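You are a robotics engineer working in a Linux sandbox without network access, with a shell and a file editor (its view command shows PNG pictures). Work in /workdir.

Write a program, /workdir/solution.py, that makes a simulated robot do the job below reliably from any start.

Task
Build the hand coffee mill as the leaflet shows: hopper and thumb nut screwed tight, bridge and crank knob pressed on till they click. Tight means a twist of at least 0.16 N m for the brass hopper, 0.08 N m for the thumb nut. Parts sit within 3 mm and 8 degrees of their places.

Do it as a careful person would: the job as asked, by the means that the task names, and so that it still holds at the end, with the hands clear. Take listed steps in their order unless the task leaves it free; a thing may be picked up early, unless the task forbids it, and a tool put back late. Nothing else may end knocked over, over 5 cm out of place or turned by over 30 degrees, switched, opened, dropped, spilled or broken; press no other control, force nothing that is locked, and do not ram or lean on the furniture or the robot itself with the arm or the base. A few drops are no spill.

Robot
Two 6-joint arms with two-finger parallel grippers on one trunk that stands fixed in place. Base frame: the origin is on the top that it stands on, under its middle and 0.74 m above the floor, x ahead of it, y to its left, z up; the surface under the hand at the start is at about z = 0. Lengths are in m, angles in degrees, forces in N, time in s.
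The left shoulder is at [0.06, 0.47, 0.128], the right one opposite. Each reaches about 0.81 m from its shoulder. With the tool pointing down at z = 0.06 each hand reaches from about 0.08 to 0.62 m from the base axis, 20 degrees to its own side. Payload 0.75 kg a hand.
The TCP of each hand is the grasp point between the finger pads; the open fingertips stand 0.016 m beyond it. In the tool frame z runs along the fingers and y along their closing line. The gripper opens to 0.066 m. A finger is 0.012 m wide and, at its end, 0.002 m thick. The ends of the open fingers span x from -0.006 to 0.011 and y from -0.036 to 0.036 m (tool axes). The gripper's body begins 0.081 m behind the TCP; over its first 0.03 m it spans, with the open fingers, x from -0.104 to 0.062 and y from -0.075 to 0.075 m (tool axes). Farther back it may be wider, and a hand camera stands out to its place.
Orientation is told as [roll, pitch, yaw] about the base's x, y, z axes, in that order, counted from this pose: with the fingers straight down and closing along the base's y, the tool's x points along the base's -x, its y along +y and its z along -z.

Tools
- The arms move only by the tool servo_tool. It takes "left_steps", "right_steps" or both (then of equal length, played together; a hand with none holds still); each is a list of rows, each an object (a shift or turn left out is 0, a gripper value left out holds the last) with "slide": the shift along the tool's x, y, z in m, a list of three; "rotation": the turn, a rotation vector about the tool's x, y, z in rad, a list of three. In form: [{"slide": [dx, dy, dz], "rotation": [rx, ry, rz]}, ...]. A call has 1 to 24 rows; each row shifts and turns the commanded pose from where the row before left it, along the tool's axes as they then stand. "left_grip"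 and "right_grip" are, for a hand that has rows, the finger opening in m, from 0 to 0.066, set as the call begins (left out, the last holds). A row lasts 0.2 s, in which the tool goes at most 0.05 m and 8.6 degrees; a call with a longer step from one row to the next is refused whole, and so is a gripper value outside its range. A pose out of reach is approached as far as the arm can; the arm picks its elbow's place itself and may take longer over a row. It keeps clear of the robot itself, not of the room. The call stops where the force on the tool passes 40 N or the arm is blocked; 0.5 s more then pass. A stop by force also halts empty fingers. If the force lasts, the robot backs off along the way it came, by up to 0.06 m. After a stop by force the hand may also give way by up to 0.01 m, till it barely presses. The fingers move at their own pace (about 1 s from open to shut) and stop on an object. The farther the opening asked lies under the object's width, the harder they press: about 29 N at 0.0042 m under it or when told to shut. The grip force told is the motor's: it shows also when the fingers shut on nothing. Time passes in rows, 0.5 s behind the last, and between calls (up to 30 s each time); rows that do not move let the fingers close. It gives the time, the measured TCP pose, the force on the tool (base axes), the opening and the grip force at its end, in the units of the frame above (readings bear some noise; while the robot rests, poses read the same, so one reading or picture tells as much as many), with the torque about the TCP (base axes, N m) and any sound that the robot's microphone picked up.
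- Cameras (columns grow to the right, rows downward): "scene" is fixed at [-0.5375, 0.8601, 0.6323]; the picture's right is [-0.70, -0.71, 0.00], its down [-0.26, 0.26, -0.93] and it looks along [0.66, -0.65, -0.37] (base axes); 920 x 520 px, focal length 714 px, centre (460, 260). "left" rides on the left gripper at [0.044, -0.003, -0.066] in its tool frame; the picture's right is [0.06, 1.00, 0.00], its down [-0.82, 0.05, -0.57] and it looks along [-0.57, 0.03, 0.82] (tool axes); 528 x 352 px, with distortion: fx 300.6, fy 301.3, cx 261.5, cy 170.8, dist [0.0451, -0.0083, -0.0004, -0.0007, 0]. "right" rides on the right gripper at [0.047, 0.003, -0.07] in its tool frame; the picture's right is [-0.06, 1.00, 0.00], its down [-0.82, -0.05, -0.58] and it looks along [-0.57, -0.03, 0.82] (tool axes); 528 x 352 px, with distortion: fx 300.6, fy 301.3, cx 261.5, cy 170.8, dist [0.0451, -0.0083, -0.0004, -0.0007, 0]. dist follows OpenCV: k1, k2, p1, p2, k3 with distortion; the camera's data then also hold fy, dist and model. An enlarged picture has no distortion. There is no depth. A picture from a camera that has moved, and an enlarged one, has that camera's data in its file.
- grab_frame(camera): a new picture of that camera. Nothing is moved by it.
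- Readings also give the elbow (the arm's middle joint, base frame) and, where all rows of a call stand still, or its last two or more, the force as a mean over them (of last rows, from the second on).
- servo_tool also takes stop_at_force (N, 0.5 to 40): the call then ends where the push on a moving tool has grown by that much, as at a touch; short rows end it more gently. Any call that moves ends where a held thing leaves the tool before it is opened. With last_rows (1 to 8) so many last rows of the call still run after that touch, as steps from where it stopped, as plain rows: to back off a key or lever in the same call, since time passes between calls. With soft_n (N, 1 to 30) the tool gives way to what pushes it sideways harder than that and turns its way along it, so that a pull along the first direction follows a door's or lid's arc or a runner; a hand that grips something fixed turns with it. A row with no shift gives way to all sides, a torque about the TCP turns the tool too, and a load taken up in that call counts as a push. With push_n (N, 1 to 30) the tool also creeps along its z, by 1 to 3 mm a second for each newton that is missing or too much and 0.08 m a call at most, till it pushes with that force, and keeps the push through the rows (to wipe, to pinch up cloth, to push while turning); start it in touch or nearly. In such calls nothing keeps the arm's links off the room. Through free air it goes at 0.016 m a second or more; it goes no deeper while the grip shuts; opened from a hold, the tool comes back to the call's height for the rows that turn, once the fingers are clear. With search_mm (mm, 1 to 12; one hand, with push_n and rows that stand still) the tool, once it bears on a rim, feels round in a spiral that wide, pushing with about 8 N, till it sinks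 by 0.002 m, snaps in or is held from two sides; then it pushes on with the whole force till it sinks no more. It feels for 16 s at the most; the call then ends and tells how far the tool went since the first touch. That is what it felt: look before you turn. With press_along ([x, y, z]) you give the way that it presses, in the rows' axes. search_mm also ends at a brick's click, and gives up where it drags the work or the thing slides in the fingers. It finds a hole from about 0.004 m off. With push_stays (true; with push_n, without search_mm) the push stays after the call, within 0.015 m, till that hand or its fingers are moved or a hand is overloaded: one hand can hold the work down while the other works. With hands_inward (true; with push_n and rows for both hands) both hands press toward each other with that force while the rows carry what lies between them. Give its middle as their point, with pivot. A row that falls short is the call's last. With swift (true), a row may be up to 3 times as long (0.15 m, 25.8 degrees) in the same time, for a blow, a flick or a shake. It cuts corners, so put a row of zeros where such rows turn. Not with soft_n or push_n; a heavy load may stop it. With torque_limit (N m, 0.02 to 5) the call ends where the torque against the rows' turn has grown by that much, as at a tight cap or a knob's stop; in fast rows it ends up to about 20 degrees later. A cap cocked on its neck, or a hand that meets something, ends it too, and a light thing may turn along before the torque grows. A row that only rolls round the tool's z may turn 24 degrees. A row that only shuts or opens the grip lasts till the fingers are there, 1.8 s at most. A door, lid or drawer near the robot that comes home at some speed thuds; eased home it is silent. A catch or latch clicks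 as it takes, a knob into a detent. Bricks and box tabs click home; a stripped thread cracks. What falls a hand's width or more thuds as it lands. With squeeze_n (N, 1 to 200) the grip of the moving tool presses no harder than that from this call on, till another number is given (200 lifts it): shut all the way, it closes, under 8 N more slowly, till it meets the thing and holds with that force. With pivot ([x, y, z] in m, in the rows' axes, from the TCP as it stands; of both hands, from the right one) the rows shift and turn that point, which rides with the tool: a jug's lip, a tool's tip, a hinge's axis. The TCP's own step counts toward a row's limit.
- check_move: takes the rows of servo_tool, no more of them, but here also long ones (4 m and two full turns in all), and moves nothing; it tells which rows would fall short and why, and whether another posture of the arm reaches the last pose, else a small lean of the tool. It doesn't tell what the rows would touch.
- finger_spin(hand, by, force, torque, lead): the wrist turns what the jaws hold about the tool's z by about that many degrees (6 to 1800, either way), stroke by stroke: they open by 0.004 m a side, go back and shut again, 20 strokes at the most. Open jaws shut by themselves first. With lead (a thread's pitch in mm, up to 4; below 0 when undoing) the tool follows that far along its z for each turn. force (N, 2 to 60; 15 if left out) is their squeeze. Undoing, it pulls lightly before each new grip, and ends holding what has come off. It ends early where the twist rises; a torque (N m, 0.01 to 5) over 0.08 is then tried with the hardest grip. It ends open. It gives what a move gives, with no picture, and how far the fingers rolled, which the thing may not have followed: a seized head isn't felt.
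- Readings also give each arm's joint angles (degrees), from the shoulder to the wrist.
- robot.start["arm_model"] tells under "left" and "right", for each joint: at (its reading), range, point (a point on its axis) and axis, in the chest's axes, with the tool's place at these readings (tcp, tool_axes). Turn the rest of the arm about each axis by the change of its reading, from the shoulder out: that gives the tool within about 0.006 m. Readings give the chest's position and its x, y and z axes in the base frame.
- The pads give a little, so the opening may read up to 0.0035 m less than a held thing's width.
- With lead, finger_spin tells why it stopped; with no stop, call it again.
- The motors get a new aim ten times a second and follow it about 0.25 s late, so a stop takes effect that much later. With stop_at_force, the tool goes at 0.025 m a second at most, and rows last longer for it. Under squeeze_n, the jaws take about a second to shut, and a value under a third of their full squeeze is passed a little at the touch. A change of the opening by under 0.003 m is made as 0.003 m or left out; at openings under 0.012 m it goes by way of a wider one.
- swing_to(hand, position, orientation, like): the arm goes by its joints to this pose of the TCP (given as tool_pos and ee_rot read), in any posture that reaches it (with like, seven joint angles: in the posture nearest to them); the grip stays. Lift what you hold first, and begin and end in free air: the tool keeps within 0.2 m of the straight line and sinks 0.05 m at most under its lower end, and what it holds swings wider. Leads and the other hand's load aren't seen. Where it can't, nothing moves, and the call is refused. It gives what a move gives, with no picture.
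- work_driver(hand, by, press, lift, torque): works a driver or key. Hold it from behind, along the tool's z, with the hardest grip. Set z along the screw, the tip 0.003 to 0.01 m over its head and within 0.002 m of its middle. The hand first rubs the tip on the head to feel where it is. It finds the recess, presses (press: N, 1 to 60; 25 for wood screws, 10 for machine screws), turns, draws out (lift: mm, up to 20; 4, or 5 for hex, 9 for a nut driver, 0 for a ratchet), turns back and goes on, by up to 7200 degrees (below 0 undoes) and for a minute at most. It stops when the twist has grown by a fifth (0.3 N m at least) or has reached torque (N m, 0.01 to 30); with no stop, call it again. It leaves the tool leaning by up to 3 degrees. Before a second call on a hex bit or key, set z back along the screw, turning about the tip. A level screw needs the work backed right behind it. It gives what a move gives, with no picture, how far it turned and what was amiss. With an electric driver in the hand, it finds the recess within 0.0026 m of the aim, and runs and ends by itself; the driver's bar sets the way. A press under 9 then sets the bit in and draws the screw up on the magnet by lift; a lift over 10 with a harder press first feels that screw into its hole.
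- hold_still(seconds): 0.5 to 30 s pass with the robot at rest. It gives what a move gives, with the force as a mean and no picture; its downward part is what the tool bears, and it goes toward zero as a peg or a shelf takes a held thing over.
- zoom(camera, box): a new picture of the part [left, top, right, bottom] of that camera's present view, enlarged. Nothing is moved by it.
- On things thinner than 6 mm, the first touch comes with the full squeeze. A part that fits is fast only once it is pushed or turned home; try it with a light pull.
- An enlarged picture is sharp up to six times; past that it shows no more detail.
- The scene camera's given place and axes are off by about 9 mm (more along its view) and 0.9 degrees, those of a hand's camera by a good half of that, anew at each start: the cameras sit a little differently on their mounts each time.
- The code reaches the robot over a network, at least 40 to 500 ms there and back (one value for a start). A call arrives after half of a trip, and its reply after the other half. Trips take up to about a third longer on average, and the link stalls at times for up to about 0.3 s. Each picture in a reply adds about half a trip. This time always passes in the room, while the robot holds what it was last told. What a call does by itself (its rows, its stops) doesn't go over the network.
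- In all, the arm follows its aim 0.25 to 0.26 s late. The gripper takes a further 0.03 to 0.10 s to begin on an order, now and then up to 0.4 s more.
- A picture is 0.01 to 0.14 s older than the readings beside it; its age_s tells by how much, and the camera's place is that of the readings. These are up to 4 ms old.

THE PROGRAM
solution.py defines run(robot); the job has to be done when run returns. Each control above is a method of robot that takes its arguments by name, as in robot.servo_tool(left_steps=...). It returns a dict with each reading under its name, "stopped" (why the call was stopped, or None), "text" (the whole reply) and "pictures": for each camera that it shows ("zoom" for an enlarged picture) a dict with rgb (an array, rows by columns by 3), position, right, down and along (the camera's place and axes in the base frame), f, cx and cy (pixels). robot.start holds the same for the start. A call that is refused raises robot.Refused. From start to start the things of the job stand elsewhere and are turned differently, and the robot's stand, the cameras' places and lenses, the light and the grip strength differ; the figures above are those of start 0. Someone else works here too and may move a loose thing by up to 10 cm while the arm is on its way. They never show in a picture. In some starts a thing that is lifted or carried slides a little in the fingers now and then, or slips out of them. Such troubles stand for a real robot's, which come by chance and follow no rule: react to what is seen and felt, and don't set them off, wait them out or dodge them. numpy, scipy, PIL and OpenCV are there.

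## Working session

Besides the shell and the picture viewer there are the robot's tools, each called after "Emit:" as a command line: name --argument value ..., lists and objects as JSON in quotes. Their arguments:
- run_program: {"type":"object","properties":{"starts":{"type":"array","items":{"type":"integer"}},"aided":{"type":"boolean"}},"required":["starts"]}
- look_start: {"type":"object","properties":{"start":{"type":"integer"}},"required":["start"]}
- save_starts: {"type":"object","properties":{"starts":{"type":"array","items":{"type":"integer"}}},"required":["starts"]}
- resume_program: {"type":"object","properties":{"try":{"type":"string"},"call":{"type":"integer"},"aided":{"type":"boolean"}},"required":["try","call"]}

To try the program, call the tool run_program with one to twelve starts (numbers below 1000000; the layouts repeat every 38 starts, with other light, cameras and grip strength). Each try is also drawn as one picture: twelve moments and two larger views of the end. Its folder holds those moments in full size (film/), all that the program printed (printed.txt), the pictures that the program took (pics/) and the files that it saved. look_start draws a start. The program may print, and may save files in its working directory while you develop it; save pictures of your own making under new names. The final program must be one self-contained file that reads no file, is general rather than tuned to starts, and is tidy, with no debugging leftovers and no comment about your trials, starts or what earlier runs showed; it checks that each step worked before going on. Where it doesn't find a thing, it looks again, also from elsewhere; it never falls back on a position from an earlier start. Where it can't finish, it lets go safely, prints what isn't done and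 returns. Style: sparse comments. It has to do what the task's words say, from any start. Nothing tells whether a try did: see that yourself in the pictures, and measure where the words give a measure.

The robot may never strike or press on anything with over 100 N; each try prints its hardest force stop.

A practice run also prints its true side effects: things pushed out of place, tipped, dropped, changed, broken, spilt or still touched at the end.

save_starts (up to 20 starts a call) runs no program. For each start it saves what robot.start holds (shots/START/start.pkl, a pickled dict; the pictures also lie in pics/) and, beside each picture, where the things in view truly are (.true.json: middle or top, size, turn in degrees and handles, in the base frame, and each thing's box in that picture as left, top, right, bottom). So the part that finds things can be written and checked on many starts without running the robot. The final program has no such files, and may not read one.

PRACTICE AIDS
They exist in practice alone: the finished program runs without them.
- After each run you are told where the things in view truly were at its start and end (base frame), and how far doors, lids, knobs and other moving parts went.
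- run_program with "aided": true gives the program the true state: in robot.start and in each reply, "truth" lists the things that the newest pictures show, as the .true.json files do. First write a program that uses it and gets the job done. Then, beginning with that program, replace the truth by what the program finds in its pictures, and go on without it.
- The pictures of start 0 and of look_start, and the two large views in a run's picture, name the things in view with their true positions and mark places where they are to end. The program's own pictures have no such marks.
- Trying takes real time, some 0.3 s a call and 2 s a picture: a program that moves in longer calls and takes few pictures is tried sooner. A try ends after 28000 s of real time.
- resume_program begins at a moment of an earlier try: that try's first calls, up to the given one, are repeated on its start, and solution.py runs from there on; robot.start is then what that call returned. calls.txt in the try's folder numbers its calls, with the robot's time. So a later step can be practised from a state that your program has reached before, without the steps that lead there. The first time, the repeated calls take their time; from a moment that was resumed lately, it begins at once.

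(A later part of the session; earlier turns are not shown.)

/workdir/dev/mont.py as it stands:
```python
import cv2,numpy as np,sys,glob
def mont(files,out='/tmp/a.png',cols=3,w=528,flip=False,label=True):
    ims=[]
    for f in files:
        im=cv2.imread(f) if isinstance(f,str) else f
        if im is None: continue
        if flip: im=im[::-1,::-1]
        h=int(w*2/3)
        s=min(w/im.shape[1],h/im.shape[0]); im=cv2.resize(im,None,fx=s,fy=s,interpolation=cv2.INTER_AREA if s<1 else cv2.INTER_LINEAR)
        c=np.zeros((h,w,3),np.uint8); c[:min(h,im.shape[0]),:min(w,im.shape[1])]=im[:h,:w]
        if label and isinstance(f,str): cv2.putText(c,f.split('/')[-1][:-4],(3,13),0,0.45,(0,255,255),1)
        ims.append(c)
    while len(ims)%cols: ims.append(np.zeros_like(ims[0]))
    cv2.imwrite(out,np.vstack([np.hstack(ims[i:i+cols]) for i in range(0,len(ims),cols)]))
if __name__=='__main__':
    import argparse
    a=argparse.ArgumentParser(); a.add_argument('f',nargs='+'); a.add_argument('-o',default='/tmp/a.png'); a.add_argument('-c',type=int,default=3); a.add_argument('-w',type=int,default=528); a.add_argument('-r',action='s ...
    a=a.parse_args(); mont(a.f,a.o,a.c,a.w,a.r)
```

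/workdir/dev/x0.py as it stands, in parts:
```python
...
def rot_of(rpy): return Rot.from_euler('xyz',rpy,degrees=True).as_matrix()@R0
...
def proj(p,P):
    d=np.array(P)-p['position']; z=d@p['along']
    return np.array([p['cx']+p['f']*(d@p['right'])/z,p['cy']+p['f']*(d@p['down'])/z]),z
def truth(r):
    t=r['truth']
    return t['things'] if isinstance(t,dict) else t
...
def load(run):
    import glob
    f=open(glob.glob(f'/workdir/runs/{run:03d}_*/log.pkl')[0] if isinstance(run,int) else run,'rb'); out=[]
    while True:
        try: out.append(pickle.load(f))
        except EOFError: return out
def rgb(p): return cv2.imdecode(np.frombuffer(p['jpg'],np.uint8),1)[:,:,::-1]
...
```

View /tmp/a.png

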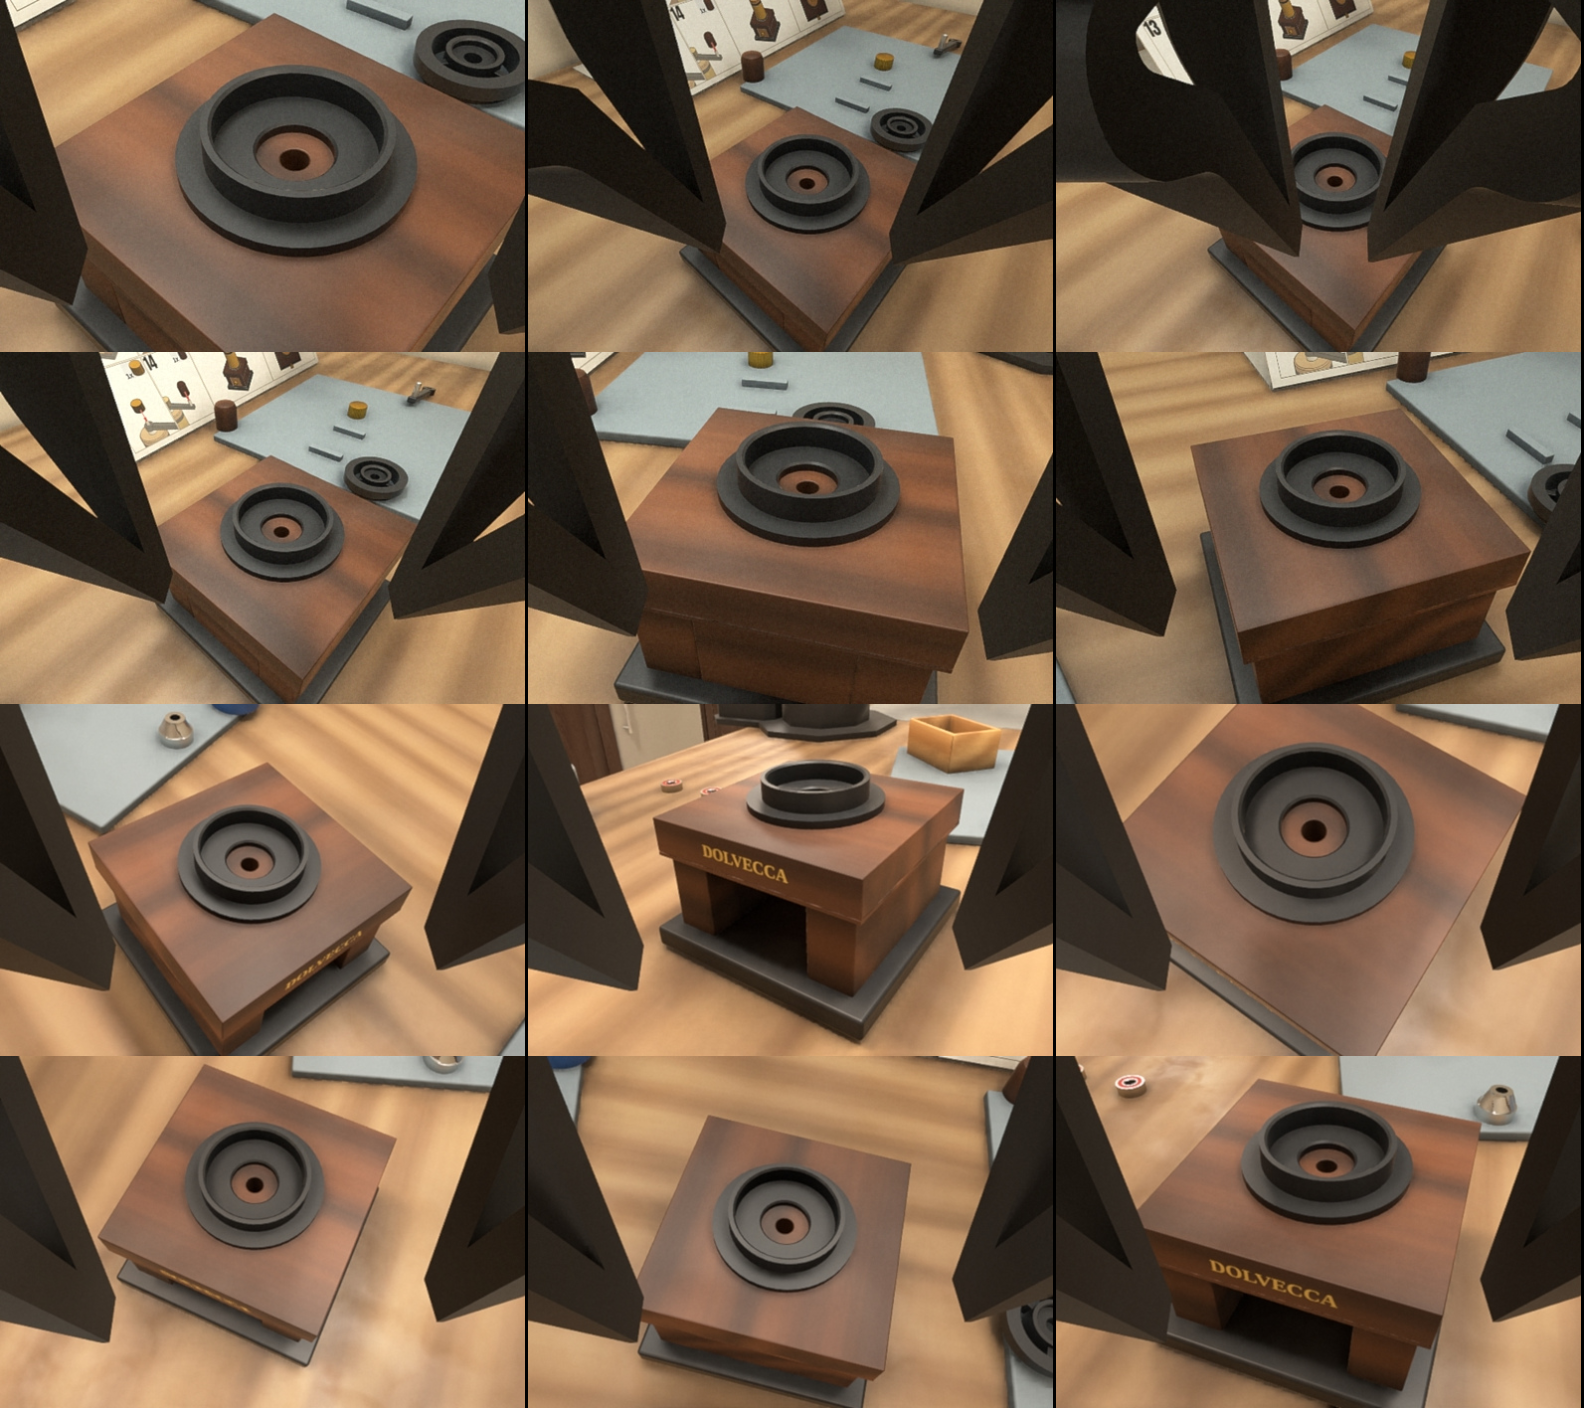

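```bash
mkdir -p /workdir/src; cd /workdir/src; cat > p0_base.py <<'E'
"""Builds the hand coffee mill: every part is found and steered by fitting its outline in the hand cameras."""
import numpy as np
import cv2
from scipy.spatial import ConvexHull
from scipy.spatial.transform import Rotation

MM = 1e-3
DEG = np.pi / 180
EX, EY, EZ = np.eye(3)


# ---------------------------------------------------------------- poses

def unit(v):
    v = np.asarray(v, float)
    return v / (np.linalg.norm(v, axis=-1, keepdims=True) + 1e-12)


def norm(v):
    return float(np.linalg.norm(v))


def wrap(angle, period=2 * np.pi):
    return (angle + period / 2) % period - period / 2


def rot(vector):
    return cv2.Rodrigues(np.asarray(vector, float))[0]


def rotvec(matrix):
    return Rotation.from_matrix(matrix[:3, :3]).as_rotvec()


def pose(p=(0, 0, 0), turn=None):
    T = np.eye(4)
    T[:3, 3] = p
    if turn is not None:
        turn = np.asarray(turn, float)
        T[:3, :3] = turn if turn.ndim == 2 else rot(turn)
    return T


def inv(T):
    return pose(-T[:3, :3].T @ T[:3, 3], T[:3, :3].T)


def apply(T, points):
    return np.asarray(points) @ T[:3, :3].T + T[:3, 3]


def shifted(T, by):
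    return pose(T[:3, 3] + by, T[:3, :3])


def nudged(T, step):
    """Shifts a pose and turns it about its own origin, both in the outer axes."""
    return pose(T[:3, 3] + step[:3], rot(step[3:]) @ T[:3, :3])


def gap_to(A, B):
    return np.r_[B[:3, 3] - A[:3, 3], rotvec(B[:3, :3] @ A[:3, :3].T)]


def squared_up(matrix):
    u, _, v = np.linalg.svd(np.asarray(matrix, float))
    return u @ v


def turn_between(a, b):
    axis = np.cross(unit(a), unit(b))
    return unit(axis) * np.arctan2(norm(axis), unit(a) @ unit(b))


def heading(v):
    return float(np.arctan2(v[1], v[0]))


def level(angle):
    return np.array([np.cos(angle), np.sin(angle), 0.0])


def tilt_of(T):
    return float(np.arccos(np.clip(T[2, 2], -1, 1)))

E
cat > p1_shape.py <<'E'

# ---------------------------------------------------------------- shapes

class Shape:
    """Solids that hide what lies behind them, and the edges that show in a picture. Built in mm."""

    def __init__(self, round_=False):
        self.round = round_
        self.points, self.tangents, self.weights = np.zeros((0, 3)), np.zeros((0, 3)), np.zeros(0)
        self.bands, self.walls, self.hulls = np.zeros((0, 6)), [], []
        self.corners = np.zeros((0, 3))

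    def _add(self, points, tangents, weight):
        self.points = np.vstack([self.points, points * MM])
        self.tangents = np.vstack([self.tangents, tangents])
        self.weights = np.r_[self.weights, np.full(len(points), weight)]
        return self

    def circle(self, r, z, n=40, at=(0, 0), weight=1.0, arc=(0, 360)):
        a = (arc[0] + (np.arange(n) + 0.5) / n * (arc[1] - arc[0])) * DEG
        ring = np.c_[at[0] + r * np.cos(a), at[1] + r * np.sin(a), np.full(n, z)]
        return self._add(ring, np.c_[-np.sin(a), np.cos(a), np.zeros(n)], weight)

    def line(self, a, b, n=12, weight=1.0):
        a, b = np.array(a, float), np.array(b, float)
        s = (np.arange(n)[:, None] + 0.5) / n
        return self._add(a + s * (b - a), np.tile(unit(b - a), (n, 1)), weight)

    def loop(self, corners, n=12, weight=1.0):
        for a, b in zip(corners, corners[1:] + corners[:1]):
            self.line(a, b, n, weight)
        return self

    def wall(self, r0, z0, r1, z1, n=8, at=(0, 0), weight=1.0):
        """The two outlines of a round wall, which depend on where it is seen from."""
        self.walls.append((np.array([r0, z0, r1, z1, *at]) * MM, n, weight))
        return self

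    def lathe(self, profile, at=(0, 0)):
        p = np.array(profile, float)
        bands = np.c_[p, np.roll(p, -1, 0), np.tile(at, (len(p), 1))]
        self.bands = np.vstack([self.bands, bands[np.maximum(bands[:, 0], bands[:, 2]) > 0] * MM])
        r, a = p[:, 0].max(), np.arange(12) * np.pi / 6
        rims = [np.c_[at[0] + r * np.cos(a), at[1] + r * np.sin(a), np.full(12, z)] for z in (p[:, 1].min(), p[:, 1].max())]
        self.corners = np.vstack([self.corners, np.vstack(rims) * MM])
        return self

    def hull(self, corners):
        corners = np.array(corners, float) * MM
        self.hulls.append(np.unique(ConvexHull(corners).equations.round(9), axis=0))
        self.corners = np.vstack([self.corners, corners])
        return self

    def block(self, xs, ys, zs):
        return self.hull([(x, y, z) for x in xs for y in ys for z in zs])

    def edges(self, eye):
        points, tangents, weights = [self.points], [self.tangents], [self.weights]
        for (r0, z0, r1, z1, x, y), n, weight in self.walls:
            e = eye - (x, y, 0)
            cosine = (r0 + (r1 - r0) * (e[2] - z0) / (z1 - z0)) / (np.hypot(e[0], e[1]) + 1e-9)
            for side in (-1, 1):
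                out = level(heading(e) + side * np.arccos(np.clip(cosine, -1, 1)))
                a, b = out * (r0 + 2e-5) + (x, y, z0), out * (r1 + 2e-5) + (x, y, z1)
                points.append(a + (np.arange(n)[:, None] + 0.5) / n * (b - a))
                tangents.append(np.tile(unit(b - a), (n, 1)))
                weights.append(np.full(n, weight if abs(cosine) < 0.98 else 0.0))
        return np.vstack(points), np.vstack(tangents), np.concatenate(weights)

    def hides(self, points, eye, skin=0.5 * MM):
        """Which of the points cannot be seen from the eye."""
        rays = eye - points
        reach = np.linalg.norm(rays, axis=1)
        rays = rays / reach[:, None]
        hidden = np.zeros(len(points), bool)
        with np.errstate(divide='ignore', invalid='ignore'):
            for planes in self.hulls:
                rate = rays @ planes[:, :3].T
                t = -(points @ planes[:, :3].T + planes[:, 3]) / np.where(abs(rate) < 1e-9, 1e-9, rate)
                first = np.maximum(np.where(rate < 0, t, -1).max(1), 0)
                hidden |= np.minimum(np.where(rate >= 0, t, 9).min(1), reach) - first > skin
            if len(self.bands):
                r0, z0, r1, z1, x, y = self.bands.T
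                px, py, pz = points[:, :1] - x, points[:, 1:2] - y, points[:, 2:] - z0
                dx, dy, dz = rays[:, :1], rays[:, 1:2], rays[:, 2:]
                flat = abs(z1 - z0) < 1e-7
                t = -pz / dz
                r = np.hypot(px + t * dx, py + t * dy)
                hit = flat & (t > skin) & (t < reach[:, None]) & ((r - r0) * (r - r1) < 0)
                slope = (r1 - r0) / np.where(flat, 1, z1 - z0)
                rim = r0 + slope * pz
                a = dx * dx + dy * dy - (slope * dz) ** 2
                b = px * dx + py * dy - rim * slope * dz
                root = np.sqrt(b * b - a * (px * px + py * py - rim * rim))
                for t in ((-b + root) / a, (-b - root) / a):
                    z = pz + t * dz
                    hit |= ~flat & (t > skin) & (t < reach[:, None]) & (z * (z - z1 + z0) < 0)
                hidden |= hit.any(1)
        return hidden

E
cat > p3_fit.py <<'E'

# ---------------------------------------------------------------- fitting a shape to pictures

class View:
    """An undistorted picture. Poses that go with it are in its camera's axes."""

    def __init__(self, picture):
        self.rgb = picture['rgb']
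        self.f, self.centre = picture['f'], np.array([picture['cx'], picture['cy']]) - 0.5
        self.size = np.array(self.rgb.shape[1::-1])
        self.told = pose(picture['position'], squared_up(np.c_[picture['right'], picture['down'], picture['along']]))
        self.tone = np.log(cv2.GaussianBlur(self.rgb.astype(np.float32), (0, 0), 0.7) + 25)

    def pixels(self, points):
        points = np.asarray(points)
        return points[..., :2] / np.maximum(points[..., 2:], 1e-3) * self.f + self.centre

    def rays(self, pixels):
        xy = (np.asarray(pixels, float) - self.centre) / self.f
        return np.concatenate([xy, np.ones_like(xy[..., :1])], -1)

    def inside(self, pixels, margin=2):
        return ((pixels > margin) & (pixels < self.size - 1 - margin)).all(-1)

    def steps(self, pixels, normals, reach):
        """Strength of the change in tone along each normal, from -reach to reach pixels."""
        along = np.arange(-reach - 1, reach + 2, dtype=np.float32)[None, :, None]
        line = pixels[:, None].astype(np.float32) + along * normals[:, None].astype(np.float32)
        aside = (normals[:, None, ::-1] * (1, -1)).astype(np.float32)
        tone = sum(cv2.remap(self.tone, line + k * aside, None, cv2.INTER_LINEAR, borderMode=cv2.BORDER_REPLICATE)
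                   for k in (-2.5, -1.25, 0, 1.25, 2.5)) / 5
        change = (tone[:, 2:] - tone[:, :-2]) / 2
        grey = change.mean(2, keepdims=True)
        return np.sqrt(grey[..., 0] ** 2 + 2 * ((change - grey) ** 2).mean(2))


def outline(view, shape, T, blockers=()):
    """The visible edge points of a shape: places in the camera, pixels, normals in the picture, weights, indices."""
    eye = inv(T)[:3, 3]
    local, tangents, weights = shape.edges(eye)
    points = apply(T, local)
    pixels = view.pixels(points)
    keep = np.flatnonzero((weights > 0) & (points[:, 2] > 0.01) & view.inside(pixels, 3))
    keep = keep[~shape.hides(local[keep], eye)]
    for other, where in blockers:
        back = inv(where)
        keep = keep[~other.hides(apply(back, points[keep]), back[:3, 3])]
    points, pixels = points[keep], pixels[keep]
    way = unit(view.pixels(points + 1e-4 * tangents[keep] @ T[:3, :3].T) - pixels)
    return points, pixels, way[:, ::-1] * (1, -1), weights[keep], keep


def clarity(strength):
    return strength ** 2 / (strength ** 2 + 0.022 ** 2)


def nearest_edges(view, pixels, normals, spread):
    """For each point the likeliest edge along its normal: its distance in pixels and how much it counts."""
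    reach = int(np.clip(2.5 * spread, 3, 60))
    s = view.steps(pixels, normals, reach)
    mid = s[:, 1:-1]
    peak = (mid >= s[:, :-2]) & (mid > s[:, 2:])
    away = np.arange(1 - reach, reach)
    worth = peak * clarity(mid) * (mid / (mid.max(1, keepdims=True) + 1e-9)) ** 0.3 * np.exp(-0.5 * (away / spread) ** 2)
    rows, best = np.arange(len(s)), worth.argmax(1)
    a, b, c = s[rows, best], s[rows, best + 1], s[rows, best + 2]
    return away[best] + np.clip(0.5 * (a - c) / (a - 2 * b + c - 1e-9), -0.5, 0.5), clarity(b) * peak[rows, best]


def pixel_rates(view, points, normals, origin):
    """How far each point moves along its normal for a shift of the shape and a turn about its origin."""
    z = points[:, 2:]
    shift = view.f / z * np.c_[normals, -(normals * points[:, :2]).sum(1) / z[:, 0]]
    return np.c_[shift, np.cross(points - origin, shift)]


def stiffness(shift, turn):
    return np.diag(1 / np.r_[np.broadcast_to(shift, 3), np.broadcast_to(turn, 3)] ** 2)


class Fit:
    def __init__(self, T, score, count, firmness):
        self.T, self.score, self.count, self.firmness = T, score, count, firmness


def refine(views, shape, T, prior, blockers=(), spreads=(6, 4, 3, 2, 1.5, 1.2), around=None):
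    """Moves the pose till the shape's edges lie on the pictures' edges; the prior ties it to where it is expected."""
    around = T if around is None else around
    score, count, H = 0.0, 0, np.zeros((6, 6))
    for spread in spreads:
        rates, misses, counts, weights = [], [], [], []
        for view in views:
            points, pixels, normals, weight, _ = outline(view, shape, T, blockers)
            if len(points):
                miss, clear = nearest_edges(view, pixels, normals, spread)
                rates.append(pixel_rates(view, points, normals, T[:3, 3]))
                misses.append(miss)
                counts.append(clear * weight)
                weights.append(weight)
        if not rates:
            return Fit(T, 0.0, 0, H)
        J, miss, worth = np.vstack(rates), np.concatenate(misses), np.concatenate(counts)
        pull, step = gap_to(T, around), np.zeros(6)
        for _ in range(4):
            w = worth / (1 + ((miss - J @ step) / (0.6 * spread)) ** 2) ** 2 / (0.7 + 0.5 * spread) ** 2
            H = (J.T * w) @ J
            step = np.linalg.solve(H + prior, J.T @ (w * miss) + prior @ pull)
        T = nudged(T, step)
        count = len(miss)
        score = float(worth @ np.exp(-0.5 * (miss - J @ step) ** 2) / np.concatenate(weights).sum())
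    return Fit(T, score, count, H)


def slide_search(view, shape, T, reach, blockers=(), keep=3):
    """The poses, shifted across the picture by up to so many pixels, at which most edges are met."""
    _, pixels, normals, weights, _ = outline(view, shape, T, blockers)
    if len(pixels) < 8:
        return []
    pitch = max(1.5, reach / 22)
    radius = int(reach / pitch)
    scale = 1 / pitch
    small = cv2.resize(cv2.GaussianBlur(view.tone, (0, 0), 0.35 * pitch), None, fx=scale, fy=scale, interpolation=cv2.INTER_AREA)
    gx, gy = (cv2.Sobel(small, cv2.CV_32F, *d, ksize=3, scale=0.125) for d in ((1, 0), (0, 1)))
    xx, xy, yy = (gx * gx).mean(2), (gx * gy).mean(2), (gy * gy).mean(2)
    size = np.sqrt(xx + yy)
    worth = clarity(0.7 * size) * size / np.maximum(cv2.dilate(size, np.ones((3, 3))), 1e-6) / (xx + yy + 1e-9)
    pad = radius + 1
    cos2, sin2 = (np.pad(a * worth, pad) for a in (xx - yy, 2 * xy))
    total = np.zeros((2 * radius + 1, 2 * radius + 1), np.float32)
    for (u, v), (nx, ny), weight in zip(np.round((pixels + 0.5) * scale - 0.5).astype(int) + pad, normals, weights):
        window = np.s_[v - radius:v + radius + 1, u - radius:u + radius + 1]
        total += weight * np.maximum(cos2[window] * (nx * nx - ny * ny) + sin2[window] * (2 * nx * ny), 0) ** 2
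    away = np.arange(-radius, radius + 1)
    total = cv2.GaussianBlur(total, (0, 0), 0.6) * (1 - 0.1 * (away ** 2 + away[:, None] ** 2) / radius ** 2)
    rows, cols = np.nonzero(total >= cv2.dilate(total, np.ones((5, 5))))
    found = []
    for k in np.argsort(-total[rows, cols])[:keep]:
        ray = view.rays(view.pixels(T[:3, 3]) + pitch * np.array([away[cols[k]], away[rows[k]]]))
        found.append((float(total[rows[k], cols[k]] / weights.sum()), pose(unit(ray) * norm(T[:3, 3]), T[:3, :3])))
    return found

E
cd ../dev; cat > vz.py <<'E'
import sys,glob,os
from x0 import load,rgb,Log,Kin,qof,truth,rot_of,rpy_of
from mont import mont
for _f in sorted(glob.glob('/workdir/src/p*.py')): exec(compile(open(_f).read(),_f,'exec'))
np.set_printoptions(precision=2,suppress=True,linewidth=200)
def mkview(p):
    q=dict(p); q['rgb']=rgb(p); return View(q)
def draw(view,items,blockers=(),s=1,gain=1.0):
    im=view.rgb[:,:,::-1].astype(np.float32)
    im=np.ascontiguousarray((255*(im/255)**(1/gain)).astype(np.uint8))
    im=cv2.resize(im,None,fx=s,fy=s,interpolation=cv2.INTER_CUBIC)
    cols=[(0,255,0),(255,0,255),(0,255,255),(255,255,0),(0,0,255)]
    for k,(sh,T) in enumerate(items):
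        _,px,n,_,_=outline(view,sh,T,blockers)
        for p in px: cv2.circle(im,tuple(np.round(((p+0.5)*s-0.5)*8).astype(int)),8 if s>1 else 6,cols[k%5],-1,cv2.LINE_AA,3)
    return im
def fit_dims(build,dims,data,free=None,spreads=(4,3,2,2,1.5,1.2,1.2),prior_mm=1.0,verbose=True,sig={}):
    """data: list of [view,T,blockers]; joint fit of dims and poses"""
    free=list(dims) if free is None else free; d0=dict(dims); dims=dict(dims)
    for sp in spreads:
        sh=build(dims); shs=[build({**dims,k:dims[k]+0.01}) for k in free]
        S=np.diag([1/sig.get(k,prior_mm)**2 for k in free]); g=S@np.array([d0[k]-dims[k] for k in free]); keep=[]
        for item in data:
            v,T,bl=item
            pts,px,n,w,idx=outline(v,sh,T,bl)
            if len(pts)<10: keep.append(None); continue
            miss,cl=nearest_edges(v,px,n,sp); J=pixel_rates(v,pts,n,T[:3,3]); eye=inv(T)[:3,3]
            D=np.array([((v.pixels(apply(T,s.edges(eye)[0][idx]))-px)*n).sum(1)/0.01 for s in shs]).T
            w=w*cl/(1+(miss/(0.7*sp))**2)**2
            H=(J.T*w)@J+stiffness(0.01,0.1); B=(J.T*w)@D; Hi=np.linalg.inv(H); b=J.T@(w*miss)
            S+=(D.T*w)@D-B.T@Hi@B; g+=D.T@(w*miss)-B.T@Hi@b; keep.append((Hi,B,b))
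        dd=np.linalg.solve(S,g)
        for k,x in zip(free,dd): dims[k]+=x
        for item,kk in zip(data,keep):
            if kk: item[1]=nudged(item[1],kk[0]@(kk[2]-kk[1]@dd))
    sd=np.sqrt(np.diag(np.linalg.inv(S)))
    if verbose: print(' '.join(f'{k}={dims[k]:.2f}({s:.2f})' for k,s in zip(free,sd)))
    return dims
def tpose(t):
    return pose(np.array(t['centre'])-[0,0,t['size'][2]/2],[0,0,t['yaw']*DEG])
E
cat > a3.py <<'E'
from vz import *
import pickle
L=load(7)
Z=[(n,r) for n,name,kw,r in L if name=='zoom']
Tc=tpose([t for t in truth(L[0][3]) if t['name']=='mill case'][0])
def build(d):
    s=Shape()
    sq=lambda a,z,f=None,b=None:[(-a,-(f or a),z),(a,-(f or a),z),(a,b or a,z),(-a,b or a,z)]
    s.block((-d['P'],d['P']),(-d['P'],d['P']),(0,d['zp'])).loop(sq(d['P'],d['zp'])).loop(sq(d['P'],d['z0']))
    s.block((-d['S'],d['S']),(-d['Sf'],d['Sb']),(d['zs'],d['zt'])).loop(sq(d['S'],d['zt'],d['Sf'],d['Sb']),16).loop(sq(d['S'],d['zs'],d['Sf'],d['Sb']))
    for a,b in zip(sq(d['S'],d['zt'],d['Sf'],d['Sb']),sq(d['S'],d['zs'],d['Sf'],d['Sb'])): s.line(a,b,4)
    B,Bf,Bb,O,zp=d['B'],d['Bf'],d['Bb'],d['O'],d['zp']
    s.block((-B,-O),(-Bf,Bb),(zp,d['zs'])).block((O,B),(-Bf,Bb),(zp,d['zs'])).block((-O,O),(40,Bb),(zp,d['zs']))
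    c=sq(B,zp,Bf,Bb)
    s.line(c[1],c[2]).line(c[2],c[3]).line(c[3],c[0]).line(c[0],(-O,-Bf,zp),4).line(c[1],(O,-Bf,zp),4)
    for a in c+[(O,-Bf,zp),(-O,-Bf,zp)]: s.line(a,(a[0],a[1],d['zs']),6)
    prof=[(d['rs'],d['zt']),(d['rf'],d['zt']),(d['rf'],d['zf']),(d['ro'],d['zf']),(d['ro'],d['zc']),(d['ri'],d['zc']),(d['ri'],d['zi']),(d['rs'],d['zi'])]
    s.lathe(prof)
    for r,z in prof[1:]+[(d['rs'],d['zt']+0.01),(d['rh'],d['zt']+0.01)]: s.circle(r,z)
    s.wall(d['ro'],d['zf'],d['ro'],d['zc'],3)
    return s
dims=dict(P=62,z0=0.5,zp=10,S=56,Sf=56,Sb=56,zs=54,zt=76,B=52,Bf=52,Bb=52,O=29,rs=11.5,rf=33,zf=80,ro=26,zc=90,ri=23.5,zi=80,rh=4.5)
if __name__=='__main__':
  sh=build(dims); data=[]
  for n,r in Z[-56:]:
    v=mkview(r['pictures']['zoom']); T=inv(v.told)@Tc
    c=slide_search(v,sh,T,70)
    fs=[refine([v],sh,T1,stiffness(0.02,0.1),spreads=(12,10,8,6,5,4,3,3,2)) for sc,T1 in c]
    f=max(fs,key=lambda f:f.score); data.append([v,f.T,()])
  for i in range(3):
    dims=fit_dims(build,dims,data,spreads=(8,6,5,4,3,2,2,1.5) if i==0 else (3,2,2,1.5,1.2),prior_mm=3,sig={'P':0.001,'zc':0.001}); sh=build(dims)
    sc=[]
    for it in data:
        f=refine([it[0]],sh,it[1],stiffness(0.02,0.1),spreads=(8,6,4,3,2,1.5,1.2)); it[1]=f.T; sc.append(f.score)
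    print(np.array(sc))
  mont([draw(data[i][0],[(sh,data[i][1])],gain=1.4)[::-1,::-1] for i in [6,11,28,29,30,33]])
  pickle.dump((dims,[d[1] for d in data]),open('case.pkl','wb'))
E
time python3 a3.py
```

```text
P=62.00(0.00) z0=3.50(0.11) zp=15.15(0.06) S=56.46(0.03) Sf=56.41(0.03) Sb=56.35(0.03) zs=57.60(0.04) zt=77.70(0.02) B=52.23(0.03) Bf=52.22(0.04) Bb=52.27(0.04) O=28.77(0.05) rs=11.44(0.01) rf=34.24(0.02) zf=81.48(0.03) ro=25.93(0.02) zc=90.00(0.00) ri=24.38(0.02) zi=81.01(0.02) rh=4.07(0.01)
[0.67 0.79 0.78 0.74 0.75 0.78 0.74 0.78 0.81 0.81 0.74 0.79 0.79 0.76 0.78 0.75 0.79 0.74 0.72 0.7  0.67 0.79 0.76 0.81 0.78 0.79 0.8  0.81 0.77 0.72 0.72 0.79 0.77 0.76 0.74 0.77 0.78 0.73 0.79
 0.77 0.79 0.67 0.67 0.73 0.76 0.75 0.79 0.76 0.68 0.77 0.71 0.72 0.74 0.75 0.76 0.75]
P=62.00(0.00) z0=3.45(0.11) zp=15.00(0.06) S=56.43(0.03) Sf=56.40(0.03) Sb=56.35(0.03) zs=57.42(0.04) zt=77.51(0.02) B=52.22(0.03) Bf=52.24(0.04) Bb=52.23(0.04) O=28.78(0.06) rs=11.38(0.01) rf=34.26(0.02) zf=81.41(0.03) ro=26.22(0.02) zc=90.00(0.00) ri=24.24(0.02) zi=80.87(0.03) rh=4.07(0.01)
[0.68 0.82 0.8  0.78 0.76 0.81 0.74 0.79 0.8  0.82 0.74 0.79 0.82 0.76 0.77 0.75 0.82 0.78 0.74 0.72 0.69 0.79 0.79 0.81 0.8  0.8  0.79 0.81 0.79 0.73 0.76 0.82 0.8  0.75 0.77 0.76 0.79 0.76 0.78
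 0.8  0.78 0.68 0.68 0.74 0.76 0.77 0.78 0.79 0.7  0.76 0.72 0.72 0.74 0.75 0.8  0.75]
P=62.00(0.00) z0=3.40(0.11) zp=14.92(0.06) S=56.41(0.03) Sf=56.37(0.03) Sb=56.34(0.03) zs=57.32(0.04) zt=77.41(0.02) B=52.21(0.03) Bf=52.22(0.04) Bb=52.22(0.04) O=28.78(0.06) rs=11.36(0.01) rf=34.25(0.02) zf=81.33(0.03) ro=26.28(0.02) zc=90.00(0.00) ri=24.17(0.02) zi=80.80(0.03) rh=4.07(0.01)
[0.68 0.82 0.8  0.78 0.76 0.81 0.74 0.8  0.79 0.82 0.74 0.79 0.82 0.76 0.77 0.76 0.84 0.78 0.74 0.73 0.7  0.78 0.8  0.81 0.81 0.8  0.79 0.8  0.79 0.73 0.76 0.84 0.81 0.75 0.77 0.75 0.8  0.77 0.78
 0.8  0.78 0.68 0.69 0.74 0.76 0.78 0.77 0.79 0.7  0.76 0.72 0.72 0.74 0.74 0.8  0.75]
real	0m11.572s
user	0m11.461s
sys	0m0.248s
```

View /tmp/a.png

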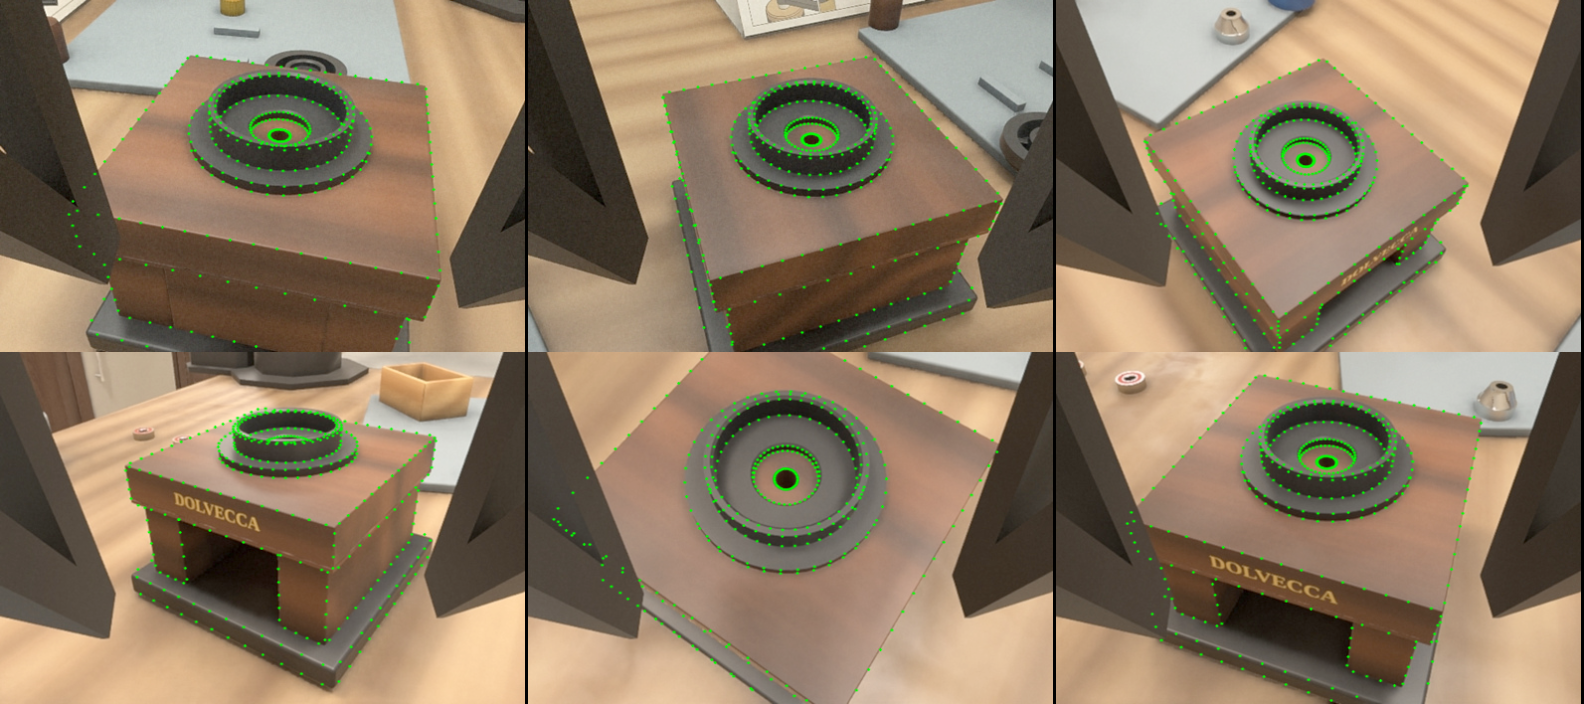

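```bash
cd /workdir/src; python3 - <<'E'
s=open('p3_fit.py').read()
s=s.replace("""        self.tone = np.log(cv2.GaussianBlur(self.rgb.astype(np.float32), (0, 0), 0.7) + 25)
""","""        self.tone = cv2.GaussianBlur(self.rgb.astype(np.float32), (0, 0), 0.7) + 25
""")
s=s.replace('''"""Strength of the change in tone along each normal, from -reach to reach pixels."""''','''"""The change in tone along each normal from -reach to reach pixels, and the tone there."""''')
s=s.replace("return np.sqrt(grey[..., 0] ** 2 + 2 * ((change - grey) ** 2).mean(2))","return np.sqrt(grey[..., 0] ** 2 + 2 * ((change - grey) ** 2).mean(2)), tone[:, 1:-1].mean(2)")
s=s.replace("""    s = view.steps(pixels, normals, reach)
    mid = s[:, 1:-1]
    peak = (mid >= s[:, :-2]) & (mid > s[:, 2:])
""","""    s, tone = view.steps(pixels, normals, reach)
    peak = (s[:, 1:-1] >= s[:, :-2]) & (s[:, 1:-1] > s[:, 2:])
    mid = (s / tone)[:, 1:-1]
""")
s=s.replace("clarity(b) * peak[rows, best]","(clarity(mid) * peak)[rows, best]")
s=s.replace("cv2.GaussianBlur(view.tone, (0, 0), 0.35 * pitch)","np.log(cv2.GaussianBlur(view.tone, (0, 0), 0.35 * pitch))")
open('p3_fit.py','w').write(s)
E
cd ../dev; sed -i "s/^dims=.*/dims=dict(P=62,z0=0.5,zp=12,S=56,Sf=56,Sb=56,zs=54,zt=74,B=52,Bf=52,Bb=52,O=29,rs=11.3,rf=34,zf=78,ro=26.5,zc=89,ri=23.5,zi=78,rh=4.2)/; s/sig={'P':0.001,'zc':0.001}/sig={'S':0.001,'zt':0.001}/; s/    print(np.array(sc))/    print(np.mean(sc),np.min(sc))/; s/for i in \[6,11,28,29,30,33\]\])/for i in [6,29,30]],w=1056,cols=1)/; s/gain=1.4)/gain=1.4,s=3)[250:850,400:1300]/" a3.py; python3 a3.py
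```

```text
P=61.53(0.03) z0=0.39(0.09) zp=12.15(0.05) S=56.00(0.00) Sf=55.94(0.02) Sb=55.94(0.02) zs=54.08(0.04) zt=74.00(0.00) B=51.83(0.03) Bf=51.89(0.04) Bb=51.89(0.04) O=28.62(0.05) rs=11.27(0.01) rf=34.02(0.01) zf=77.92(0.02) ro=26.09(0.01) zc=86.67(0.02) ri=23.95(0.01) zi=77.46(0.02) rh=4.21(0.01)
0.7843072734458133 0.6943167297731517
P=61.55(0.03) z0=0.42(0.09) zp=12.13(0.05) S=56.00(0.00) Sf=55.96(0.03) Sb=55.94(0.02) zs=54.07(0.04) zt=74.00(0.00) B=51.85(0.03) Bf=51.91(0.04) Bb=51.88(0.04) O=28.63(0.05) rs=11.27(0.01) rf=34.02(0.01) zf=77.95(0.02) ro=26.18(0.02) zc=86.70(0.02) ri=23.95(0.02) zi=77.46(0.02) rh=4.21(0.01)
0.7849835370393071 0.6929156725103622
P=61.56(0.03) z0=0.43(0.09) zp=12.13(0.05) S=56.00(0.00) Sf=55.96(0.03) Sb=55.94(0.02) zs=54.07(0.04) zt=74.00(0.00) B=51.85(0.03) Bf=51.91(0.04) Bb=51.88(0.04) O=28.63(0.05) rs=11.27(0.01) rf=34.03(0.01) zf=77.96(0.02) ro=26.19(0.02) zc=86.71(0.02) ri=23.94(0.02) zi=77.46(0.02) rh=4.21(0.01)
0.7853041820042128 0.6918470658453021
```

```bash
cd /workdir/dev; cat > a4.py <<'E'
from a3 import *
dims,Ts=pickle.load(open('case.pkl','rb')); sh=build(dims)
out=[]; last=None; T=None
zi=0
for n,name,kw,r in L:
    if 'left_tool_pos' in r: last=r
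    if name=='zoom':
        v=mkview(r['pictures']['zoom']); h=kw['camera']
        if zi>=len(Z)-56: T=Ts[zi-len(Z)+56]
        elif T is None:
            T=max([refine([v],sh,T1,stiffness(0.02,0.1),spreads=(12,10,8,6,5,4,3,3,2)) for sc,T1 in slide_search(v,sh,inv(v.told)@Tc,90)],key=lambda f:f.score).T
        else: T=inv(v.told)@prev@T
        f=refine([v],sh,T,stiffness(0.02,0.1),spreads=(8,6,4,3,2,1.5,1.2)); T=f.T; prev=v.told
        out.append((n,h,v.told,T,qof(last,h),last,f.score,f.firmness)); zi+=1
pickle.dump(out,open('cal7.pkl','wb'))
E0=None
for n,h,told,T,q,last,sc,H in out[:124]:
    tool=pose(last['left_tool_pos'],rot_of(last['left_ee_rot']))
    W=told@T   # where the case seems to be
    if E0 is None: E0=W; print(gap_to(Tc,W)*np.r_[[1000]*3,[1/DEG]*3])
    top=pose([0,0,0.08])
    g=gap_to(E0@top,W@top); R=tool[:3,:3]
    if n%6==1 or n<10: print(n,round(sc,2),R.T@g[:3]*1000,R.T@g[3:]/DEG,last['left_ft_force'])
E
python3 a4.py
```

```text
[-9.79  2.95  3.64  0.09  0.26 -2.62]
3 0.72 [0. 0. 0.] [0. 0. 0.] [4.9, -12.0, 0.7]
5 0.72 [-0.03 -0.07 -0.05] [-0.02  0.03  0.01] [6.1, -11.3, 0.6]
7 0.72 [-0.02 -0.07 -0.01] [0.05 0.01 0.08] [3.7, -9.5, 0.5]
9 0.72 [-0.03  0.16 -0.22] [ 0.01  0.03 -0.01] [4.2, -7.6, 1.0]
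13 0.71 [-0.06 -0.31 -0.03] [ 0.01 -0.01  0.04] [5.8, -12.5, 1.5]
19 0.73 [-0.19 -0.65  0.  ] [ 0.03 -0.06  0.06] [5.1, -11.6, 0.4]
25 0.73 [-0.16 -0.68  0.21] [ 0.   -0.06  0.01] [-2.3, 4.9, -4.5]
31 0.72 [-0.2  -0.49 -0.01] [-0.06 -0.04  0.02] [-3.9, 10.4, -3.6]
37 0.72 [-0.13 -0.01 -0.2 ] [0.03 0.02 0.14] [-5.2, 10.3, -2.9]
43 0.71 [-0.16  0.22  0.15] [ 0.17 -0.26  0.42] [-6.5, 11.0, -2.9]
49 0.72 [-0.03  0.47 -0.09] [0.02 0.02 0.1 ] [3.4, -7.1, 2.2]
55 0.7 [-0.17  0.07 -0.11] [-0.01 -0.01  0.06] [5.8, -12.6, 1.1]
61 0.72 [-0.06 -0.06 -0.06] [-0.01 -0.01  0.01] [3.3, -7.2, -0.6]
67 0.72 [ 0.27  0.13 -0.16] [0.04 0.05 0.06] [5.9, -12.1, 0.7]
73 0.74 [ 0.28 -0.04 -0.01] [0.05 0.05 0.01] [3.9, -7.0, 0.4]
79 0.71 [ 0.22 -0.39 -0.19] [0.04 0.   0.  ] [3.1, -7.0, -0.1]
85 0.71 [-0.45 -0.03  0.  ] [-0.03 -0.04 -0.01] [0.9, -3.3, -1.6]
91 0.71 [-0.76 -0.03  0.3 ] [ 0.15 -0.27  0.25] [-1.6, 4.0, -3.4]
97 0.72 [-0.85 -0.06  0.13] [ 0.05 -0.03  0.05] [0.5, -2.1, -0.3]
103 0.72 [-0.35 -0.02  0.29] [-0.04 -0.07  0.06] [0.3, -2.8, -0.3]
109 0.71 [-0.29  0.08 -0.09] [-0.03 -0.01  0.06] [2.0, -7.0, 2.0]
115 0.71 [-0.13  0.13 -0.09] [-0.08  0.06 -0.06] [1.5, -3.5, 2.6]
121 0.7 [-0.07  0.09  0.16] [-0.01  0.01  0.02] [-0.3, -2.4, 0.2]
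127 0.71 [-0.15 -0.14 -0.14] [-0.01 -0.02 -0.01] [-2.3, 4.0, -3.6]
133 0.71 [-0.14 -0.33 -0.1 ] [ 0.03 -0.03  0.01] [-1.1, -0.6, -6.0]
139 0.72 [-0.19 -0.06 -0.17] [0.01 0.01 0.05] [0.7, -0.4, -4.6]
145 0.73 [-0.12 -0.1  -0.06] [-0.   -0.01  0.02] [1.5, -4.1, -1.2]
151 0.72 [-0.02  0.01  0.04] [ 0.05 -0.12  0.25] [2.5, -6.9, 2.2]
157 0.72 [-0.25 -0.07 -0.01] [-0.04 -0.05  0.1 ] [0.2, -2.1, -0.2]
163 0.72 [-0.33 -0.11 -0.3 ] [-0.01 -0.08  0.02] [0.5, -1.2, 0.0]
169 0.72 [-0.12  0.03 -0.2 ] [-0.03 -0.01 -0.03] [0.0, 0.8, -1.4]
175 0.72 [-0.16 -0.11  0.17] [-0.04  0.03 -0.1 ] [-0.8, 2.5, -1.7]
181 0.71 [-0.17 -0.23  0.3 ] [-0.03  0.01  0.04] [0.7, -4.0, 0.7]
187 0.73 [-0.3  -0.24  0.05] [-0.07 -0.03 -0.01] [-5.4, 9.5, -2.7]
193 0.72 [-0.28 -0.5  -0.34] [0.09 0.04 0.09] [-4.7, 10.2, -2.3]
199 0.72 [-0.37 -0.01 -0.19] [-0.    0.02  0.05] [5.2, -12.0, 0.6]
205 0.7 [-0.31  0.01  0.15] [-0.08 -0.03  0.03] [5.0, -11.2, 0.4]
211 0.71 [-0.03  0.02  0.54] [-0.12  0.01  0.05] [-0.9, 3.5, -4.4]
217 0.73 [-0.21 -0.2   0.13] [-0.04  0.02  0.08] [-5.0, 10.3, -2.8]
223 0.72 [ 0.18  0.16 -0.03] [-0.07  0.01  0.08] [-3.6, 6.0, -0.9]
229 0.73 [-0.27  0.06 -0.09] [-0.03 -0.02  0.06] [-4.1, 10.1, -2.2]
235 0.72 [-0.17 -0.1   0.21] [-0.06 -0.02  0.03] [-3.0, 5.9, -0.9]
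241 0.71 [-0.13 -0.39 -0.05] [-0.04 -0.04 -0.02] [-2.9, 6.6, -2.3]
247 0.72 [-0.4  -0.48  0.1 ] [-0.01 -0.08  0.12] [-4.0, 7.8, -1.7]
```

```bash
cd /workdir/dev; cat > a5.py <<'E'
from vz import *
import pickle
from scipy.optimize import least_squares
out=pickle.load(open('cal7.pkl','rb')); L=load(7); st=L[0][3]
Tc=tpose([t for t in truth(st) if t['name']=='mill case'][0])
def mount(h):
    ms=[]
    for n,hh,told,T,q,last,sc,H in out:
        if hh==h:
            tool=pose(last[h+'_tool_pos'],rot_of(last[h+'_ee_rot'])); ms.append(gap_to(np.eye(4),inv(tool)@told))
    ms=np.array(ms); m=np.median(ms,0); print(h,'mount',m[:3]*1000,m[3:]/DEG,'sd',ms.std(0)[:3]*1000,ms.std(0)[3:]/DEG)
    return pose(m[:3],m[3:])
for h in ('left','right'):
    K=Kin(st,h); M=mount(h)
    D=[o for o in out[-56:] if o[1]==h]
    Q=[]
    for n,hh,told,T,q,last,sc,H in D:
        tool=told@inv(M); Q.append(K.ik(tool[:3,3],tool[:3,:3],q))
    def tau(q):
        p,R,J=K.fk(q,True); return J.T@np.r_[0,0,-1,np.cross(-0.07*R[:,2],[0,0,-1])]
    def res(x,mode,show=False):
        r=[]
        for o,q in zip(D,Q):
            t=tau(q)
            dq=x[:6]*DEG
            if mode>=1: dq=dq+x[12:18]*DEG*t
            if mode>=2: dq=dq+x[18:24]*DEG*np.tanh(t/0.01)
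            if mode>=3: dq=dq+x[24:30]*DEG*(q-np.mean(Q,0))
            p,R,J=K.fk(q+dq,True)
            cam=pose(p,R)@M@pose(x[6:9]*MM,x[9:12]*DEG)
            g=gap_to(Tc@pose([0,0,.07]),cam@o[3]@pose([0,0,.07])); r.append(np.r_[g[:3]/MM,g[3:]/DEG*3])
        r=np.array(r)
        if show: return r
        return np.r_[r.ravel(),x[:6]/4*0.3,x[6:9]/4*0.3,x[9:12]/0.4*0.3,x[12:18]/10*0.3,x[18:]/1*0.3]
    print('raw rms',np.sqrt((res(np.zeros(30),0,True)**2).mean(0)))
    for mode in (0,1,2,3):
        s=least_squares(res,np.zeros(30),args=(mode,)); r=res(s.x,mode,True)
        print(mode,'rms',np.sqrt((r**2).mean(0)),'\n off',s.x[:6],'mount',s.x[6:12],'\n comp',s.x[12:18],'bl',s.x[18:24],'scale',s.x[24:])
E
python3 a5.py
```

```text
left mount [ 48.09  -2.5  -70.4 ] [-28.1  -26.38  83.67] sd [0.2  0.29 0.24] [0.04 0.04 0.03]
raw rms [8.8  6.9  3.51 1.16 1.49 7.8 ]
0 rms [0.21 0.2  0.33 0.32 0.35 0.2 ] 
 off [ 0.1   0.3   0.1  -0.03 -0.24  2.7 ] mount [ 3.52  3.97  5.01 -0.28  0.4   0.21] 
 comp [0. 0. 0. 0. 0. 0.] bl [0. 0. 0. 0. 0. 0.] scale [0. 0. 0. 0. 0. 0.]
1 rms [0.22 0.2  0.3  0.3  0.3  0.19] 
 off [ 0.11  0.17 -0.65 -0.07 -0.14  2.7 ] mount [ 3.53  3.77  5.34 -0.31  0.38  0.2 ] 
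 comp [ 0.    0.27  2.21  2.63 -0.21 -0.01] bl [0. 0. 0. 0. 0. 0.] scale [0. 0. 0. 0. 0. 0.]
2 rms [0.23 0.2  0.29 0.3  0.3  0.19] 
 off [ 0.11  0.13 -0.74 -0.07 -0.15  2.7 ] mount [ 3.53  3.79  5.33 -0.31  0.38  0.2 ] 
 comp [-0.    0.33  2.68  3.2   0.47 -0.02] bl [-0.    0.01 -0.05 -0.02 -0.03 -0.02] scale [0. 0. 0. 0. 0. 0.]
3 rms [0.21 0.16 0.28 0.27 0.3  0.19] 
 off [ 0.12  0.47 -0.6  -0.07 -0.1   2.71] mount [ 3.59  3.65  5.49 -0.31  0.38  0.2 ] 
 comp [ 0.   -0.41  1.95  2.26  1.53 -0.01] bl [-0.    0.03 -0.04 -0.01 -0.02 -0.01] scale [-0.01  0.41  0.29 -0.03  0.3   0.03]
right mount [ 46.78   3.35 -70.09] [-26.92 -28.59  90.21] sd [0.36 0.35 0.23] [0.07 0.06 0.04]
raw rms [ 7.36  5.81  9.4   8.24 11.16  7.59]
0 rms [0.33 0.43 0.59 0.42 0.52 0.2 ] 
 off [ 1.49  0.78 -0.19 -4.46 -0.11 -0.27] mount [ 3.    2.59 -0.97  0.04 -0.18 -0.16] 
 comp [0. 0. 0. 0. 0. 0.] bl [0. 0. 0. 0. 0. 0.] scale [0. 0. 0. 0. 0. 0.]
1 rms [0.3  0.31 0.35 0.42 0.51 0.23] 
 off [ 1.49  0.93 -1.65 -4.46  0.01 -0.27] mount [ 3.06  2.2  -0.6   0.   -0.18 -0.16] 
 comp [-0.   -0.26  4.42  0.87 -0.04 -0.01] bl [0. 0. 0. 0. 0. 0.] scale [0. 0. 0. 0. 0. 0.]
2 rms [0.3  0.3  0.35 0.42 0.51 0.23] 
 off [ 1.49  0.88 -1.52 -4.46  0.02 -0.27] mount [ 3.06  2.19 -0.6   0.   -0.18 -0.16] 
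 comp [-0.   -0.27  4.31  0.57 -0.03 -0.  ] bl [-0.    0.05 -0.1   0.01  0.   -0.01] scale [0. 0. 0. 0. 0. 0.]
3 rms [0.25 0.22 0.31 0.4  0.46 0.27] 
 off [ 1.49  1.58 -1.74 -4.52 -0.08 -0.26] mount [ 3.1   2.26 -1.68 -0.03 -0.17 -0.16] 
 comp [  0.    -1.7    5.02 -10.3    2.28   0.  ] bl [ 0.    0.1  -0.11  0.05  0.    0.  ] scale [-0.41  0.29 -0.01 -1.26  0.3  -0.1 ]
```

```bash
cd /workdir
cd dev; cat > a6.py <<'E'
from vz import *
L=load(7)
Z=[(n,r) for n,name,kw,r in L if name=='zoom']
print([r['left_finger_gap'] for n,name,kw,r in L if name=='servo_tool' and 'left_grip' in kw])
ims=[draw(mkview(Z[i][1]['pictures']['zoom']),[],s=1.5,gain=2.2) for i in (-62,-61,-60,-58)]
cv2.imwrite('/tmp/a.png',np.vstack([np.hstack(ims[:2]),np.hstack(ims[2:])]))
E
python3 a6.py
```

```text
[0.05, 0.035, 0.0199, 0.0101, 0.0, 0.0659]
```

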